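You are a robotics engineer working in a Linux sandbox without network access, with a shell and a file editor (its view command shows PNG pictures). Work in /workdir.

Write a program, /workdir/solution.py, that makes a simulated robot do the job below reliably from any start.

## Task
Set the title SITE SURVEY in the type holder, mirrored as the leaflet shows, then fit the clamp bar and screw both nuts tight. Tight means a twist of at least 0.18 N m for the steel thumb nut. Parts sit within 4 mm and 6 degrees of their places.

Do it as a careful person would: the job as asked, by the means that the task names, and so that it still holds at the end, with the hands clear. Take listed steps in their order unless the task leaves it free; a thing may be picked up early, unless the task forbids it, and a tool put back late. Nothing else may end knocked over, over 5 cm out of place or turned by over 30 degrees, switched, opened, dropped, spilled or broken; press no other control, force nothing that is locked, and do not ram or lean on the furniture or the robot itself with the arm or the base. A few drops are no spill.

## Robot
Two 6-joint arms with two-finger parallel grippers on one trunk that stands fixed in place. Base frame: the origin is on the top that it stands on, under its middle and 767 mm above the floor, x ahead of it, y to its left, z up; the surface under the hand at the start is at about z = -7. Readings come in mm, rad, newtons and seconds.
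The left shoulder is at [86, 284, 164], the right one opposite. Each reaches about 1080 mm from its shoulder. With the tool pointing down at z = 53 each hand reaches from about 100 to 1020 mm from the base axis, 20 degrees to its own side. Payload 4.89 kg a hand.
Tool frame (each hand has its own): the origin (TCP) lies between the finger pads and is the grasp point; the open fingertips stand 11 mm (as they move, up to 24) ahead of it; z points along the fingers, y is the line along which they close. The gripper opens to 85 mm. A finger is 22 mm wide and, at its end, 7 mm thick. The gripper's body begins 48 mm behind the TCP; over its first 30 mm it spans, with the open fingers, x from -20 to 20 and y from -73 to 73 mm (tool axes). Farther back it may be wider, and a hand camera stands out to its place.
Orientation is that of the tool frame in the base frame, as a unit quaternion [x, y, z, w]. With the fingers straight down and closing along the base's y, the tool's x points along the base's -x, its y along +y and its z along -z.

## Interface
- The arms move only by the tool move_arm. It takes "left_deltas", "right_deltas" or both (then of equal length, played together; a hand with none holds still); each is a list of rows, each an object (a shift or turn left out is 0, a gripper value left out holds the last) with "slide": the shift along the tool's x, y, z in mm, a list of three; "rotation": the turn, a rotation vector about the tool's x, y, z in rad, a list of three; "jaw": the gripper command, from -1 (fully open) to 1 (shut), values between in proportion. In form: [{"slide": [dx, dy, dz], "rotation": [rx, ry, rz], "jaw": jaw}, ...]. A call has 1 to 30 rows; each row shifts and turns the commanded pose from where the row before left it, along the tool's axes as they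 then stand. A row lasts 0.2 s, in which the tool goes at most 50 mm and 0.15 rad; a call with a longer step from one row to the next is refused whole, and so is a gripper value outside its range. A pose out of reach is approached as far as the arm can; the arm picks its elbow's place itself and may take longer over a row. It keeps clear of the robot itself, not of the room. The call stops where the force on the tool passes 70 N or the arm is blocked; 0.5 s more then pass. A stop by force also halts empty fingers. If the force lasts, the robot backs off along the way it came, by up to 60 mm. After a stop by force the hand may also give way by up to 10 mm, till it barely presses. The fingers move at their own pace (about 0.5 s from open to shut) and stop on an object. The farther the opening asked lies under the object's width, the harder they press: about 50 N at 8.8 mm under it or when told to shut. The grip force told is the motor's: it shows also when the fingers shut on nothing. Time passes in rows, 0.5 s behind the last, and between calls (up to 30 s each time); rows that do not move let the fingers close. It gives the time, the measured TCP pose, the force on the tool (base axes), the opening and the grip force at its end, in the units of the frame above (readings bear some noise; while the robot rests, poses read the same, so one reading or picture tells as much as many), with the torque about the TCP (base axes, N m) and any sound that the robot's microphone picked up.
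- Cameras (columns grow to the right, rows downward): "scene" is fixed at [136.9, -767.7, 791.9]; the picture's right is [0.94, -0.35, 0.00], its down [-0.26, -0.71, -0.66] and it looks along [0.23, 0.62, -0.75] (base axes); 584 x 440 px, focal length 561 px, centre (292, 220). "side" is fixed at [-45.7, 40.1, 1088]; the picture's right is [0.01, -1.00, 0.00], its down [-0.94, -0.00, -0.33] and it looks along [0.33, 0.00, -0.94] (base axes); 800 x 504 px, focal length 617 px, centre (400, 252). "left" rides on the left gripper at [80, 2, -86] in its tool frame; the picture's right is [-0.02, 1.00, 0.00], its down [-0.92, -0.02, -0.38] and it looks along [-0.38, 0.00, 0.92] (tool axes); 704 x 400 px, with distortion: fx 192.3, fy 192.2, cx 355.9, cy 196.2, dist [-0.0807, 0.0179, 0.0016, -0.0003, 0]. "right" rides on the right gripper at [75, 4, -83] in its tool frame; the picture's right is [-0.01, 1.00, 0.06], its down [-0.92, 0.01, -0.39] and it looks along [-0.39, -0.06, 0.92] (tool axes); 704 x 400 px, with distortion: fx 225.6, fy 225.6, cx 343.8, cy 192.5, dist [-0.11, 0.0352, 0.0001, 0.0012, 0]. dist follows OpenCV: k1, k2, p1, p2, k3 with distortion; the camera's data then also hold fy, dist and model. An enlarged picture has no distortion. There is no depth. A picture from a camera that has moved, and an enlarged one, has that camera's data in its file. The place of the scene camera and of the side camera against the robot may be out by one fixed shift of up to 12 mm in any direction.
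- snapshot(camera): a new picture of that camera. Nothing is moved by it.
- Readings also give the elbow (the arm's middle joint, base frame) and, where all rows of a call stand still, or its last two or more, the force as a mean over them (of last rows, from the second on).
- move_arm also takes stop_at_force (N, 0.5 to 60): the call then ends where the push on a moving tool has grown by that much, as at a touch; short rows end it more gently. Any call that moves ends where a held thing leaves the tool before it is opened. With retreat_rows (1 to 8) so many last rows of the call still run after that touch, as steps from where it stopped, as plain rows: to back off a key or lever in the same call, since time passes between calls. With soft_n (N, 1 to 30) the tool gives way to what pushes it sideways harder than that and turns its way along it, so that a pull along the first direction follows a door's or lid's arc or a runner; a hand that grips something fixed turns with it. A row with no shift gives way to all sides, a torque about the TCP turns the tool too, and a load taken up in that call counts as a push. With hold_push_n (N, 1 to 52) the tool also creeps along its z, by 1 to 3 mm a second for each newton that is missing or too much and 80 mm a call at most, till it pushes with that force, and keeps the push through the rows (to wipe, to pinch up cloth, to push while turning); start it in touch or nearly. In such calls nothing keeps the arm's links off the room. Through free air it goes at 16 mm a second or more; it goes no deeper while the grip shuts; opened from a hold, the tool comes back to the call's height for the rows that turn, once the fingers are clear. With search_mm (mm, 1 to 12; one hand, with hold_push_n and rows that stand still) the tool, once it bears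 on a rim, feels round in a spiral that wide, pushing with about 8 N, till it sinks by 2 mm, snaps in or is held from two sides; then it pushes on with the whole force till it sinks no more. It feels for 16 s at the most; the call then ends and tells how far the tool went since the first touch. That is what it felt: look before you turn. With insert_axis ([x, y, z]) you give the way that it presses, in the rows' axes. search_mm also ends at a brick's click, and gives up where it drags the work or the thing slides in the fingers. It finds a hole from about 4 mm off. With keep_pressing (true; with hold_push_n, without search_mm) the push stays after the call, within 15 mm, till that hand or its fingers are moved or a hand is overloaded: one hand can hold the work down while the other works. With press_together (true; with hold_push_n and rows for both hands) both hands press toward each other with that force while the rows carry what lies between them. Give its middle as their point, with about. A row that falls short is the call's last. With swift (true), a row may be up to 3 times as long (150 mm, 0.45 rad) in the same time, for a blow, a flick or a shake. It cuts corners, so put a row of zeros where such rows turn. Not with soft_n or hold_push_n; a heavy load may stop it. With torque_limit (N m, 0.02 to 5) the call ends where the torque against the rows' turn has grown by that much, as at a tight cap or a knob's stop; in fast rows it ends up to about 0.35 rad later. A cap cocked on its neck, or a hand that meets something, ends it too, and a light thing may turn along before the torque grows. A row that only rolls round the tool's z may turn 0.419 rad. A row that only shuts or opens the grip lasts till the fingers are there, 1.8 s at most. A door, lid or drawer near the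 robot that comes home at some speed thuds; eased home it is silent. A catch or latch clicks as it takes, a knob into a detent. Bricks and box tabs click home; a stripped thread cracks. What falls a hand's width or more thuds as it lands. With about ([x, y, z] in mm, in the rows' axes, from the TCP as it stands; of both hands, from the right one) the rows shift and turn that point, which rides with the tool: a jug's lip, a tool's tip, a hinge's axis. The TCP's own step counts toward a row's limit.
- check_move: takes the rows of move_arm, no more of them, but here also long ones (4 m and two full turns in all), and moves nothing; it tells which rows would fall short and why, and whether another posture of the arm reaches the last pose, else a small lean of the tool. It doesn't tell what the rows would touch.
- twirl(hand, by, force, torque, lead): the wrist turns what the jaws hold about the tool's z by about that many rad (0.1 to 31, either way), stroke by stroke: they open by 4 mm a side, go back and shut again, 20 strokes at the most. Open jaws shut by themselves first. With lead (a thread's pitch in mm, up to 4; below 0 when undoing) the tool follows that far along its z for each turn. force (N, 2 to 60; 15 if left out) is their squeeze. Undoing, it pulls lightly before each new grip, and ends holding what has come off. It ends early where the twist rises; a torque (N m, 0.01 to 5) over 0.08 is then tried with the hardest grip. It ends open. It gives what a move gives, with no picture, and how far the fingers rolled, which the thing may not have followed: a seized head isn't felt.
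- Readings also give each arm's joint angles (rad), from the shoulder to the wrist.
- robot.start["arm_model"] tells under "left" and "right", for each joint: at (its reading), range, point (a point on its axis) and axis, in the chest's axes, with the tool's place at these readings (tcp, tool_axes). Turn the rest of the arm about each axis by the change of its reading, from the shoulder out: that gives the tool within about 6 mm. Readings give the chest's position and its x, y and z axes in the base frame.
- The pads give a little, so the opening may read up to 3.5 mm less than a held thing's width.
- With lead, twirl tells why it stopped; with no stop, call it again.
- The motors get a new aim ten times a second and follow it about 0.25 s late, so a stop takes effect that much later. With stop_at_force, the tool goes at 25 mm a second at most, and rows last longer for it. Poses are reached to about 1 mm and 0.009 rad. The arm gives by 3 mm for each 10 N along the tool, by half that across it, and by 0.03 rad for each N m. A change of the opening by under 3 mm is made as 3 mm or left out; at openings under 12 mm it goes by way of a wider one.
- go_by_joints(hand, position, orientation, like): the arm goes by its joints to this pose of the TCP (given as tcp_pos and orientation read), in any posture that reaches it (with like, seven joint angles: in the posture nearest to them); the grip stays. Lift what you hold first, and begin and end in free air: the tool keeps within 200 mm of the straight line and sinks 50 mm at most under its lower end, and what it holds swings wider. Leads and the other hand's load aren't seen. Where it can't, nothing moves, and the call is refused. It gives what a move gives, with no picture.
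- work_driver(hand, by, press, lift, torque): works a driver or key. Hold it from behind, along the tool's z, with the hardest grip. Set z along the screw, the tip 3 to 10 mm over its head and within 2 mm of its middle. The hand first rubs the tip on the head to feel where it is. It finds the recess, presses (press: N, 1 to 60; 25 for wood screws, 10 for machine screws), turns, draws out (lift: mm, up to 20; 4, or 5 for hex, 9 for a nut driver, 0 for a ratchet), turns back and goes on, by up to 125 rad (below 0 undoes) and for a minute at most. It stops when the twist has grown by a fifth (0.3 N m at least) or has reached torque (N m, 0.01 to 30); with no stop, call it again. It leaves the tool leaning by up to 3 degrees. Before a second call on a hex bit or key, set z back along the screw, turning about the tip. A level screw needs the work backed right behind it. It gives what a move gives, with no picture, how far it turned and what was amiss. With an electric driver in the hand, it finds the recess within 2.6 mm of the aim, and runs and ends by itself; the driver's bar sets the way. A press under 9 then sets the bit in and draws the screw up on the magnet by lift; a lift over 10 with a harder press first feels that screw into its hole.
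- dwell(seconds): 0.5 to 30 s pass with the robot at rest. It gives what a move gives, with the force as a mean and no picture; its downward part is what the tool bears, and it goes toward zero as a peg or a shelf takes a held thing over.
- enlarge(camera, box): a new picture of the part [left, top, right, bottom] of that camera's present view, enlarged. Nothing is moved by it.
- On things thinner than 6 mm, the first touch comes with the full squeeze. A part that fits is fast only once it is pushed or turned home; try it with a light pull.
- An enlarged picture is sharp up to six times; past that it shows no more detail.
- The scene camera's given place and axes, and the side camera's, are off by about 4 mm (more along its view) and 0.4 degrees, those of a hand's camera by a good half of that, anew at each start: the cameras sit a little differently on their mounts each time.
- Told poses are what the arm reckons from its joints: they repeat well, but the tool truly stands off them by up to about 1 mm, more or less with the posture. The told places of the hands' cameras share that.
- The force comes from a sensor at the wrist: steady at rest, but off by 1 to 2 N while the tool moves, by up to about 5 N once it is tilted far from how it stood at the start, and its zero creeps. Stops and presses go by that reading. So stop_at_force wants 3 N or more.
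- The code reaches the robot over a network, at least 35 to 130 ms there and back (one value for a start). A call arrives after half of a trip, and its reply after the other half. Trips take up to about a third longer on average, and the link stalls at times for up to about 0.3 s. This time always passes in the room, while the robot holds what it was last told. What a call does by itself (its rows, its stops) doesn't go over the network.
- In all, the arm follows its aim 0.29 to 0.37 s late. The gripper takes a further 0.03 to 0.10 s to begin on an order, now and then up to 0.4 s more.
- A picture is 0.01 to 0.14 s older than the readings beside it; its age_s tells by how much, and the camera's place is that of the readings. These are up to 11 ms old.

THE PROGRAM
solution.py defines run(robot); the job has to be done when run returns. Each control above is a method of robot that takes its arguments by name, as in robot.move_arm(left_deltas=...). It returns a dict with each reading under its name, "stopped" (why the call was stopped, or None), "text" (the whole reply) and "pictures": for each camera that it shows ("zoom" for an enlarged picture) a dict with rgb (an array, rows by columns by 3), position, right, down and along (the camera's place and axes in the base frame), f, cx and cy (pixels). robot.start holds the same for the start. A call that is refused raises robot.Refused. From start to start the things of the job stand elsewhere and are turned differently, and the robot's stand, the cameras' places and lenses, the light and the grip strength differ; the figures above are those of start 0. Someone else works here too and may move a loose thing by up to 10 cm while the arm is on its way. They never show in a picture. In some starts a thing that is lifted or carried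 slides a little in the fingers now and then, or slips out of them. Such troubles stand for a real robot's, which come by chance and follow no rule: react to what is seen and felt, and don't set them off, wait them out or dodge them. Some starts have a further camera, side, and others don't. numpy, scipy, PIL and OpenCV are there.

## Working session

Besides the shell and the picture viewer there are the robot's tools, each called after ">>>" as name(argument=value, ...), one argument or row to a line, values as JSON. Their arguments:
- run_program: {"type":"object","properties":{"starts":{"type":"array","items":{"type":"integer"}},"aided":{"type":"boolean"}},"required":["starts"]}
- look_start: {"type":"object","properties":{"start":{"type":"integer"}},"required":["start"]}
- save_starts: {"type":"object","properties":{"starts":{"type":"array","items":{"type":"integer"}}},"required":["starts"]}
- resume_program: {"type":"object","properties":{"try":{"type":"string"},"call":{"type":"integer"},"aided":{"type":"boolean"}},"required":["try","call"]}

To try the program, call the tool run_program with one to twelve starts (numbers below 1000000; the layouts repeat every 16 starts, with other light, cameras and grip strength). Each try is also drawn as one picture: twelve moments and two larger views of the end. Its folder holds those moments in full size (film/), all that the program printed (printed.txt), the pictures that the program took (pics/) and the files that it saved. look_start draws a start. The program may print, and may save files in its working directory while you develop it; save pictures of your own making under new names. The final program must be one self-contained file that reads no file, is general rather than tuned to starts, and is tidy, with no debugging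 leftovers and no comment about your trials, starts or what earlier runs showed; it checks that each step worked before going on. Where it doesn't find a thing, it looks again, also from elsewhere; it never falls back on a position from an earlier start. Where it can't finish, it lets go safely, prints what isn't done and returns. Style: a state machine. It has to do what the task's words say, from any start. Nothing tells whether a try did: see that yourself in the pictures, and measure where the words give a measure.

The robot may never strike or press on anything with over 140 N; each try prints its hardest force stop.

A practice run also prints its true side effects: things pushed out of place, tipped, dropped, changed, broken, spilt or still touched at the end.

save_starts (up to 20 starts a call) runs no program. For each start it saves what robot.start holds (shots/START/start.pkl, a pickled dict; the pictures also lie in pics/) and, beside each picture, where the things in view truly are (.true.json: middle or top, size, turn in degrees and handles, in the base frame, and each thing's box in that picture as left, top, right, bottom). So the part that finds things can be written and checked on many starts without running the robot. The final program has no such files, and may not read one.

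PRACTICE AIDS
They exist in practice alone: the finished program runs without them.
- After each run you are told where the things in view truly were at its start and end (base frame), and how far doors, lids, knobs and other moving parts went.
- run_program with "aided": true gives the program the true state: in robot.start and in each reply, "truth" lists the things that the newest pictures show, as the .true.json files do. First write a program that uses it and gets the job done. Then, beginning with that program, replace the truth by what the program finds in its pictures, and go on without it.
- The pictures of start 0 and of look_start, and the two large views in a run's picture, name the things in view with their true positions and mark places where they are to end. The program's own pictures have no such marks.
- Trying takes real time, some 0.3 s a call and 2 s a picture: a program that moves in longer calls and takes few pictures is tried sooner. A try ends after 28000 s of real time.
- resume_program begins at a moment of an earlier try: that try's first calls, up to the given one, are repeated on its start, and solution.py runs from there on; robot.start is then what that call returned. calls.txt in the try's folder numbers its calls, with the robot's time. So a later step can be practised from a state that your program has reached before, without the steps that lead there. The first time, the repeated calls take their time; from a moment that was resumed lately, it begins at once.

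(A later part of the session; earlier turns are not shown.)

>>> run_program(
  starts=[10,25,14,210,211,214,216,223],
  aided=true,
)

```text
start 10: the program ran to its end; ended at 1409 s after 782 calls; force stops 0; side effects: none; picture: runs/022_start10/film.png
truly, at the start (base frame, mm): type holder middle [451.0, 45.0, 11.0], turned -61.0 degrees; brass letter s middle [320.0, 372.0, 15.0], turned 24.0 degrees; brass letter i middle [197.0, -224.0, 8.0], turned -109.0 degrees; brass letter t middle [541.0, 279.0, 4.0], turned 93.0 degrees; brass letter e middle [370.0, 324.0, 15.0], turned -172.0 degrees; brass space middle [214.0, -109.0, 7.0], turned -126.0 degrees; brass letter s middle [289.0, 236.0, 15.0], turned -112.0 degrees; brass letter u middle [341.0, -283.0, 14.0], turned -176.0 degrees; brass letter r middle [507.0, -160.0, 11.0], turned -91.0 degrees; brass letter v middle [504.0, 353.0, 15.0], turned 166.0 degrees; brass letter e middle [450.0, 371.0, 15.0], turned -5.0 degrees; brass letter y middle [230.0, 238.0, 8.0], turned -168.0 degrees; clamp bar middle [467.0, -327.0, 17.0], turned 19.0 degrees; steel thumb nut middle [448.0, -267.0, 8.0], turned -56.0 degrees; steel thumb nut middle [332.0, -189.0, 8.0], turned -155.0 degrees; pencil middle [697.0, 431.0, 73.0], turned 5.0 degrees
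truly, at the end (base frame, mm): type holder middle [449.0, 44.0, 11.0], turned -61.0 degrees; brass letter s middle [491.0, -17.0, 19.0], turned -61.0 degrees; brass letter i middle [486.0, -7.0, 19.0], turned -61.0 degrees; brass letter t middle [479.0, 4.0, 19.0], turned -61.0 degrees; brass letter e middle [431.0, 93.0, 19.0], turned -61.0 degrees; brass space middle [467.0, 27.0, 18.0], turned -61.0 degrees; brass letter s middle [461.0, 37.0, 19.0], turned -61.0 degrees; brass letter u middle [454.0, 51.0, 19.0], turned -61.0 degrees; brass letter r middle [446.0, 65.0, 19.0], turned -61.0 degrees; brass letter v middle [438.0, 79.0, 19.0], turned -61.0 degrees; brass letter e middle [473.0, 16.0, 19.0], turned -61.0 degrees; brass letter y middle [423.0, 108.0, 19.0], turned -61.0 degrees; clamp bar middle [436.0, 36.0, 20.0], turned -61.0 degrees; steel thumb nut middle [383.0, 134.0, 24.0], turned 129.0 degrees; steel thumb nut middle [489.0, -60.0, 24.0], turned -45.0 degrees; cover letter middle [297.0, -569.0, -2.0], its own corners [[181.0, -701.0, -2.0], [397.0, -714.0, -2.0], [413.0, -436.0, -2.0], [198.0, -423.0, -3.0]], 100% lying open
The thumb nut sits badly in the fingers and is taken anew.
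The title is set and clamped.

start 25: the program ran to its end; ended at 1803 s after 1241 calls; force stops 0; side effects: none; picture: runs/022_start25/film.png
truly, at the start (base frame, mm): type holder middle [333.0, 59.0, 12.0], turned 33.0 degrees; brass letter s middle [173.0, 268.0, 15.0], turned -150.0 degrees; brass letter i middle [354.0, -105.0, 10.0], turned -156.0 degrees; brass letter t middle [233.0, 410.0, 15.0], turned -168.0 degrees; brass letter e middle [290.0, 443.0, 10.0], turned 117.0 degrees; brass space middle [251.0, -277.0, 14.0], turned -120.0 degrees; brass letter s middle [219.0, 265.0, 15.0], turned 180.0 degrees; brass letter u middle [410.0, 367.0, 10.0], turned 102.0 degrees; brass letter r middle [265.0, -363.0, 16.0], turned 168.0 degrees; brass letter v middle [285.0, 240.0, 15.0], turned -5.0 degrees; brass letter e middle [202.0, -270.0, 10.0], turned -76.0 degrees; brass letter y middle [206.0, 353.0, 15.0], turned -180.0 degrees; clamp bar middle [380.0, -317.0, 21.0], turned 8.0 degrees; steel thumb nut middle [403.0, -243.0, 9.0], turned -52.0 degrees; steel thumb nut middle [193.0, -209.0, 3.0], turned -101.0 degrees; punch lever middle [289.0, 809.0, 109.0], turned to -0.0 degrees (shut 0.0, open 25.0)
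truly, at the end (base frame, mm): type holder middle [334.0, 59.0, 12.0], turned 33.0 degrees; brass letter s middle [393.0, 108.0, 21.0], turned 33.0 degrees; brass letter i middle [383.0, 101.0, 21.0], turned 33.0 degrees; brass letter t middle [373.0, 94.0, 21.0], turned 33.0 degrees; brass letter e middle [360.0, 86.0, 21.0], turned 33.0 degrees; brass space middle [350.0, 79.0, 19.0], turned 33.0 degrees; brass letter s middle [339.0, 72.0, 21.0], turned 33.0 degrees; brass letter u middle [327.0, 64.0, 21.0], turned 33.0 degrees; brass letter r middle [312.0, 54.0, 21.0], turned 33.0 degrees; brass letter v middle [298.0, 45.0, 21.0], turned 33.0 degrees; brass letter e middle [284.0, 36.0, 21.0], turned 33.0 degrees; brass letter y middle [270.0, 26.0, 21.0], turned 33.0 degrees; clamp bar middle [343.0, 46.0, 22.0], turned 33.0 degrees; steel thumb nut middle [247.0, -17.0, 26.0], turned -2.0 degrees; steel thumb nut middle [438.0, 109.0, 26.0], turned -78.0 degrees; brass letter n middle [332.0, 380.0, 16.0], turned -84.0 degrees
truly, parts that move: punch lever turns from 0 (shut) to 25 (open) degrees: -0 at the start, -0 to -0 on the way, -0 at the end; old report foot prong turns from 0 (shut) to 90 (open) degrees: 90 at the start, 90 to 90 on the way, 90 at the end; old report foot prong root turns from 0 (shut) to 75 (open) degrees: -0 at the start, -0 to -0 on the way, -0 at the end
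PICK: the left arm stopped: stopped in row 4 (left hand): the held thing left the tool; the commanded pose is now the measured one.
SET_PIECE: the left arm stopped: stopped in row 8 (left hand): the held thing left the tool; the commanded pose is now the measured one.
The letter R sits badly in the fingers and is taken anew.
PICK: the left arm stopped: stopped in row 3 (left hand): the held thing left the tool; the commanded pose is now the measured one.
SET_PIECE: the left arm stopped: stopped in row 4 (left hand): the held thing left the tool; the commanded pose is now the measured one.
SET_PIECE: the left arm stopped: stopped in row 10 (left hand): the held thing left the tool; the commanded pose is now the measured one.
The thumb nut sits badly in the fingers and is taken anew.
The title is set and clamped.

start 14: the program ran to its end; ended at 1320 s after 826 calls; force stops 0; side effects: none; picture: runs/022_start14/film.png
truly, at the start (base frame, mm): type holder middle [304.0, -27.0, 4.0], turned 111.0 degrees; brass letter s middle [398.0, 274.0, 1.0], turned -116.0 degrees; brass letter i middle [368.0, -256.0, 7.0], turned 159.0 degrees; brass letter t middle [298.0, 297.0, 7.0], turned -43.0 degrees; brass letter e middle [179.0, 191.0, 7.0], turned 86.0 degrees; brass space middle [195.0, -252.0, 0.0], turned -35.0 degrees; brass letter s middle [235.0, 189.0, 7.0], turned 84.0 degrees; brass letter u middle [183.0, 295.0, 7.0], turned -75.0 degrees; brass letter r middle [297.0, -174.0, -2.0], turned -49.0 degrees; brass letter v middle [462.0, 197.0, 1.0], turned -31.0 degrees; brass letter e middle [205.0, -305.0, 1.0], turned 31.0 degrees; brass letter y middle [367.0, 130.0, 7.0], turned -179.0 degrees; clamp bar middle [454.0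, -413.0, 8.0], turned 129.0 degrees; steel thumb nut middle [459.0, -277.0, 1.0], turned 69.0 degrees; steel thumb nut middle [410.0, -216.0, 1.0], turned 109.0 degrees; pencil middle [589.0, 387.0, 62.0], turned -20.0 degrees
truly, at the end (base frame, mm): type holder middle [302.0, -27.0, 4.0], turned 111.0 degrees; brass letter s middle [271.0, 35.0, 11.0], turned 111.0 degrees; brass letter i middle [274.0, 25.0, 11.0], turned -69.0 degrees; brass letter t middle [279.0, 14.0, 11.0], turned 111.0 degrees; brass letter e middle [283.0, 2.0, 11.0], turned 111.0 degrees; brass space middle [288.0, -9.0, 10.0], turned -69.0 degrees; brass letter s middle [292.0, -19.0, 11.0], turned 111.0 degrees; brass letter u middle [297.0, -32.0, 11.0], turned 111.0 degrees; brass letter r middle [302.0, -47.0, 11.0], turned 111.0 degrees; brass letter v middle [308.0, -62.0, 11.0], turned 111.0 degrees; brass letter e middle [313.0, -76.0, 11.0], turned 111.0 degrees; brass letter y middle [318.0, -90.0, 11.0], turned 111.0 degrees; clamp bar middle [315.0, -22.0, 12.0], turned 111.0 degrees; steel thumb nut middle [352.0, -119.0, 16.0], turned -76.0 degrees; steel thumb nut middle [278.0, 75.0, 16.0], turned -35.0 degrees; brass letter n middle [337.0, 311.0, 8.0], turned -83.0 degrees
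truly, parts that move: old report foot prong turns from 0 (shut) to 90 (open) degrees: 90 at the start, 90 to 90 on the way, 90 at the end
The title is set and clamped.

start 210: the program ran to its end; ended at 1361 s after 744 calls; force stops 0; side effects: none; picture: runs/022_start210/film.png
truly, at the start (base frame, mm): type holder middle [369.0, -101.0, 7.0], turned 176.0 degrees; brass letter s middle [307.0, 337.0, 11.0], turned -84.0 degrees; brass letter i middle [481.0, -230.0, 11.0], turned -85.0 degrees; brass letter t middle [459.0, 241.0, 5.0], turned -43.0 degrees; brass letter e middle [290.0, 129.0, 11.0], turned 107.0 degrees; brass space middle [393.0, -200.0, 9.0], turned 51.0 degrees; brass letter s middle [472.0, 183.0, 5.0], turned -20.0 degrees; brass letter u middle [198.0, 89.0, 2.0], turned -129.0 degrees; brass letter r middle [188.0, -256.0, 5.0], turned -143.0 degrees; brass letter v middle [163.0, 154.0, 5.0], turned -121.0 degrees; brass letter e middle [345.0, -247.0, 11.0], turned -30.0 degrees; brass letter y middle [326.0, 198.0, 11.0], turned 79.0 degrees; clamp bar middle [346.0, -420.0, 8.0], turned 120.0 degrees; steel thumb nut middle [290.0, -215.0, 5.0], turned -40.0 degrees; steel thumb nut middle [464.0, -295.0, 5.0], turned 108.0 degrees; pencil middle [611.0, 375.0, 67.0], turned -22.0 degrees
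truly, at the end (base frame, mm): type holder middle [367.0, -102.0, 7.0], turned 176.0 degrees; brass letter s middle [296.0, -104.0, 15.0], turned 176.0 degrees; brass letter i middle [307.0, -105.0, 15.0], turned -4.0 degrees; brass letter t middle [319.0, -106.0, 15.0], turned 176.0 degrees; brass letter e middle [332.0, -107.0, 15.0], turned 176.0 degrees; brass space middle [344.0, -108.0, 14.0], turned -4.0 degrees; brass letter s middle [356.0, -109.0, 15.0], turned 176.0 degrees; brass letter u middle [370.0, -110.0, 15.0], turned 176.0 degrees; brass letter r middle [385.0, -111.0, 15.0], turned 176.0 degrees; brass letter v middle [402.0, -112.0, 15.0], turned 176.0 degrees; brass letter e middle [417.0, -113.0, 15.0], turned 176.0 degrees; brass letter y middle [432.0, -114.0, 15.0], turned 176.0 degrees; clamp bar middle [369.0, -88.0, 16.0], turned 176.0 degrees; steel thumb nut middle [262.0, -80.0, 20.0], turned -167.0 degrees; steel thumb nut middle [474.0, -95.0, 20.0], turned -20.0 degrees; brass letter n middle [382.0, 315.0, 12.0], turned -86.0 degrees
truly, parts that move: old report foot prong turns from 0 (shut) to 90 (open) degrees: 90 at the start, 90 to 90 on the way, 90 at the end
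The title is set and clamped.

start 211: the program ran to its end; ended at 1169 s after 737 calls; force stops 0; side effects: none; picture: runs/022_start211/film.png
truly, at the start (base frame, mm): type holder middle [349.0, 26.0, 6.0], turned 1.0 degrees; brass letter s middle [485.0, 224.0, 3.0], turned -124.0 degrees; brass letter i middle [410.0, -230.0, 9.0], turned -141.0 degrees; brass letter t middle [495.0, 161.0, 3.0], turned 178.0 degrees; brass letter e middle [290.0, -248.0, 9.0], turned 103.0 degrees; brass space middle [333.0, 370.0, 8.0], turned 88.0 degrees; brass letter s middle [383.0, 163.0, 9.0], turned -109.0 degrees; brass letter u middle [181.0, 287.0, 3.0], turned 12.0 degrees; brass letter r middle [330.0, -178.0, 3.0], turned -90.0 degrees; brass letter v middle [353.0, -376.0, 9.0], turned 106.0 degrees; brass letter e middle [384.0, -177.0, 3.0], turned -177.0 degrees; brass letter y middle [362.0, -288.0, 9.0], turned -31.0 degrees; clamp bar middle [292.0, 218.0, 12.0], turned 80.0 degrees; steel thumb nut middle [413.0, 297.0, 3.0], turned 122.0 degrees; steel thumb nut middle [344.0, 159.0, 3.0], turned 102.0 degrees; type leaflet middle [653.0, -54.0, 124.0], turned -81.0 degrees
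truly, at the end (base frame, mm): type holder middle [355.0, 28.0, 6.0], turned 0.0 degrees; brass letter s middle [366.0, 36.0, 14.0], turned 0.0 degrees; brass letter i middle [416.0, 36.0, 14.0], turned -180.0 degrees; brass letter t middle [404.0, 36.0, 14.0], turned 0.0 degrees; brass letter e middle [390.0, 36.0, 14.0], turned 0.0 degrees; brass space middle [378.0, 36.0, 13.0], turned -180.0 degrees; brass letter s middle [427.0, 36.0, 14.0], turned 1.0 degrees; brass letter u middle [352.0, 36.0, 14.0], turned 0.0 degrees; brass letter r middle [336.0, 35.0, 14.0], turned 0.0 degrees; brass letter v middle [319.0, 35.0, 14.0], turned 0.0 degrees; brass letter e middle [304.0, 35.0, 14.0], turned 0.0 degrees; brass letter y middle [288.0, 35.0, 14.0], turned 0.0 degrees; clamp bar middle [355.0, 14.0, 15.0], turned 0.0 degrees; steel thumb nut middle [247.0, 13.0, 19.0], turned 52.0 degrees; steel thumb nut middle [464.0, 14.0, 19.0], turned 180.0 degrees; punch lever middle [262.0, 704.0, 104.0], turned to -0.0 degrees (shut 0.0, open 25.0)
truly, parts that move: punch lever turns from 0 (shut) to 25 (open) degrees: -0 at the start, -0 to -0 on the way, -0 at the end
The thumb nut sits badly in the fingers and is taken anew.
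The title is set and clamped.

start 214: the program ran to its end; ended at 1403 s after 890 calls; force stops 0; side effects: none; picture: runs/022_start214/film.png
truly, at the start (base frame, mm): type holder middle [356.0, 22.0, 11.0], turned -179.0 degrees; brass letter s middle [220.0, 346.0, 9.0], turned -124.0 degrees; brass letter i middle [481.0, -215.0, 15.0], turned -156.0 degrees; brass letter t middle [402.0, -307.0, 15.0], turned -121.0 degrees; brass letter e middle [481.0, 183.0, 15.0], turned -92.0 degrees; brass space middle [349.0, -306.0, 13.0], turned -41.0 degrees; brass letter s middle [341.0, 309.0, 15.0], turned -102.0 degrees; brass letter u middle [365.0, 416.0, 9.0], turned 135.0 degrees; brass letter r middle [382.0, -216.0, 15.0], turned -45.0 degrees; brass letter v middle [504.0, 251.0, 12.0], turned 135.0 degrees; brass letter e middle [431.0, 289.0, 15.0], turned -132.0 degrees; brass letter y middle [357.0, 187.0, 15.0], turned -42.0 degrees; clamp bar middle [186.0, -308.0, 14.0], turned 168.0 degrees; steel thumb nut middle [183.0, -150.0, 3.0], turned -72.0 degrees; steel thumb nut middle [381.0, -361.0, 9.0], turned -28.0 degrees; brass letter l middle [452.0, -189.0, 16.0], turned -92.0 degrees
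truly, at the end (base frame, mm): type holder middle [356.0, 21.0, 11.0], turned -179.0 degrees; brass letter s middle [284.0, 12.0, 20.0], turned -179.0 degrees; brass letter i middle [295.0, 12.0, 20.0], turned -179.0 degrees; brass letter t middle [307.0, 12.0, 20.0], turned -179.0 degrees; brass letter e middle [408.0, 14.0, 20.0], turned -179.0 degrees; brass space middle [333.0, 13.0, 18.0], turned 1.0 degrees; brass letter s middle [345.0, 13.0, 20.0], turned -179.0 degrees; brass letter u middle [360.0, 13.0, 20.0], turned -179.0 degrees; brass letter r middle [376.0, 13.0, 20.0], turned -179.0 degrees; brass letter v middle [392.0, 13.0, 20.0], turned -179.0 degrees; brass letter e middle [321.0, 12.0, 20.0], turned -179.0 degrees; brass letter y middle [424.0, 14.0, 20.0], turned -179.0 degrees; clamp bar middle [356.0, 35.0, 21.0], turned -179.0 degrees; steel thumb nut middle [247.0, 33.0, 24.0], turned 135.0 degrees; steel thumb nut middle [465.0, 37.0, 24.0], turned -172.0 degrees; brass letter n middle [457.0, 332.0, 14.0], turned -91.0 degrees
truly, parts that move: old report foot prong turns from 0 (shut) to 90 (open) degrees: 90 at the start, 90 to 90 on the way, 90 at the end; old report foot prong root turns from 0 (shut) to 75 (open) degrees: -0 at the start, -0 to -0 on the way, -0 at the end
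The letter R sits badly in the fingers and is taken anew.
The thumb nut sits badly in the fingers and is taken anew.
The thumb nut sits badly in the fingers and is taken anew.
The thumb nut sits badly in the fingers and is taken anew.
The title is set and clamped.

start 216: the program ran to its end; ended at 1688 s after 1034 calls; force stops 0; side effects: none; picture: runs/022_start216/film.png
truly, at the start (base frame, mm): type holder middle [318.0, -25.0, 7.0], turned -46.0 degrees; brass letter s middle [386.0, -238.0, 11.0], turned 172.0 degrees; brass letter i middle [500.0, -332.0, 11.0], turned -67.0 degrees; brass letter t middle [307.0, 225.0, 11.0], turned -174.0 degrees; brass letter e middle [310.0, 323.0, 11.0], turned 2.0 degrees; brass space middle [340.0, 280.0, 9.0], turned -85.0 degrees; brass letter s middle [516.0, 307.0, 4.0], turned 130.0 degrees; brass letter u middle [219.0, 333.0, 4.0], turned -180.0 degrees; brass letter r middle [198.0, -290.0, 4.0], turned 122.0 degrees; brass letter v middle [469.0, 254.0, 11.0], turned 74.0 degrees; brass letter e middle [469.0, -271.0, 11.0], turned -102.0 degrees; brass letter y middle [266.0, 284.0, 11.0], turned -127.0 degrees; clamp bar middle [390.0, -422.0, 14.0], turned 167.0 degrees; steel thumb nut middle [426.0, -348.0, 4.0], turned -51.0 degrees; steel thumb nut middle [465.0, -379.0, 4.0], turned 116.0 degrees; brass letter l middle [498.0, -248.0, 9.0], turned -106.0 degrees
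truly, at the end (base frame, mm): type holder middle [316.0, -26.0, 7.0], turned -46.0 degrees; brass letter s middle [331.0, -29.0, 16.0], turned -46.0 degrees; brass letter i middle [370.0, -70.0, 16.0], turned -46.0 degrees; brass letter t middle [361.0, -60.0, 16.0], turned -46.0 degrees; brass letter e middle [350.0, -49.0, 16.0], turned -46.0 degrees; brass space middle [340.0, -39.0, 14.0], turned 134.0 degrees; brass letter s middle [379.0, -79.0, 16.0], turned -46.0 degrees; brass letter u middle [320.0, -18.0, 16.0], turned -46.0 degrees; brass letter r middle [308.0, -5.0, 16.0], turned -46.0 degrees; brass letter v middle [295.0, 9.0, 16.0], turned -46.0 degrees; brass letter e middle [283.0, 21.0, 16.0], turned -46.0 degrees; brass letter y middle [271.0, 34.0, 16.0], turned -46.0 degrees; clamp bar middle [305.0, -37.0, 17.0], turned -46.0 degrees; steel thumb nut middle [388.0, -125.0, 21.0], turned 127.0 degrees; steel thumb nut middle [221.0, 50.0, 21.0], turned 12.0 degrees; clamp board middle [377.0, -303.0, -1.0], turned -101.0 degrees
truly, parts that move: punch lever turns from 0 (shut) to 25 (open) degrees: -0 at the start, -0 to -0 on the way, -0 at the end
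SET_PIECE: the left arm stopped: stopped in row 12 (left hand): the held thing left the tool; the commanded pose is now the measured one.
PICK: the right arm stopped: stopped in row 3 (right hand): the held thing left the tool; the commanded pose is now the measured one.
PICK: the right arm stopped: stopped in row 4 (right hand): the held thing left the tool; the commanded pose is now the measured one.
The letter R sits badly in the fingers and is taken anew.
The letter E sits badly in the fingers and is taken anew.
The thumb nut sits badly in the fingers and is taken anew.
PICK: the fingers met something on their way down.
The title is set and clamped.

start 223: the program ran to its end; ended at 1258 s after 741 calls; force stops 0; side effects: none; picture: runs/022_start223/film.png
truly, at the start (base frame, mm): type holder middle [400.0, 60.0, 12.0], turned 157.0 degrees; brass letter s middle [338.0, 436.0, 16.0], turned 22.0 degrees; brass letter i middle [285.0, -300.0, 16.0], turned 133.0 degrees; brass letter t middle [480.0, -227.0, 16.0], turned -6.0 degrees; brass letter e middle [369.0, 235.0, 16.0], turned -95.0 degrees; brass space middle [250.0, -193.0, 14.0], turned -132.0 degrees; brass letter s middle [458.0, 394.0, 16.0], turned 11.0 degrees; brass letter u middle [433.0, 292.0, 16.0], turned -14.0 degrees; brass letter r middle [374.0, 391.0, 16.0], turned -159.0 degrees; brass letter v middle [283.0, 282.0, 16.0], turned -53.0 degrees; brass letter e middle [218.0, -209.0, 13.0], turned 118.0 degrees; brass letter y middle [426.0, 413.0, 16.0], turned 149.0 degrees; clamp bar middle [279.0, -345.0, 17.0], turned -6.0 degrees; steel thumb nut middle [278.0, -139.0, 9.0], turned -155.0 degrees; steel thumb nut middle [244.0, -242.0, 9.0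], turned -86.0 degrees; type leaflet middle [657.0, -73.0, 142.0], turned -97.0 degrees
truly, at the end (base frame, mm): type holder middle [400.0, 60.0, 12.0], turned 157.0 degrees; brass letter s middle [329.0, 81.0, 21.0], turned 157.0 degrees; brass letter i middle [339.0, 77.0, 21.0], turned 157.0 degrees; brass letter t middle [351.0, 72.0, 21.0], turned 157.0 degrees; brass letter e middle [364.0, 66.0, 21.0], turned 157.0 degrees; brass space middle [375.0, 62.0, 19.0], turned 157.0 degrees; brass letter s middle [386.0, 57.0, 21.0], turned 157.0 degrees; brass letter u middle [400.0, 52.0, 21.0], turned 157.0 degrees; brass letter r middle [415.0, 45.0, 21.0], turned 157.0 degrees; brass letter v middle [430.0, 39.0, 21.0], turned 157.0 degrees; brass letter e middle [445.0, 33.0, 21.0], turned 157.0 degrees; brass letter y middle [460.0, 26.0, 21.0], turned 157.0 degrees; clamp bar middle [405.0, 74.0, 21.0], turned -23.0 degrees; steel thumb nut middle [303.0, 116.0, 25.0], turned 42.0 degrees; steel thumb nut middle [508.0, 31.0, 25.0], turned 137.0 degrees; brass letter n middle [469.0, 366.0, 17.0], turned -106.0 degrees
The title is set and clamped.
```

```bash
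cd /workdir; ls runs | tail; wc -l dev/s*.py
```

```text
020_start9
021_start25
022_start10
022_start14
022_start210
022_start211
022_start214
022_start216
022_start223
022_start25
   230 dev/s0_head.py
   134 dev/s1_parts.py
   229 dev/s2_vision.py
   131 dev/s2b_pieces.py
   190 dev/s2c_survey.py
   197 dev/s3_arm.py
   173 dev/s4_plan.py
   405 dev/s5_bench.py
   421 dev/s6_job.py
    31 dev/sv.py
  2141 total
```

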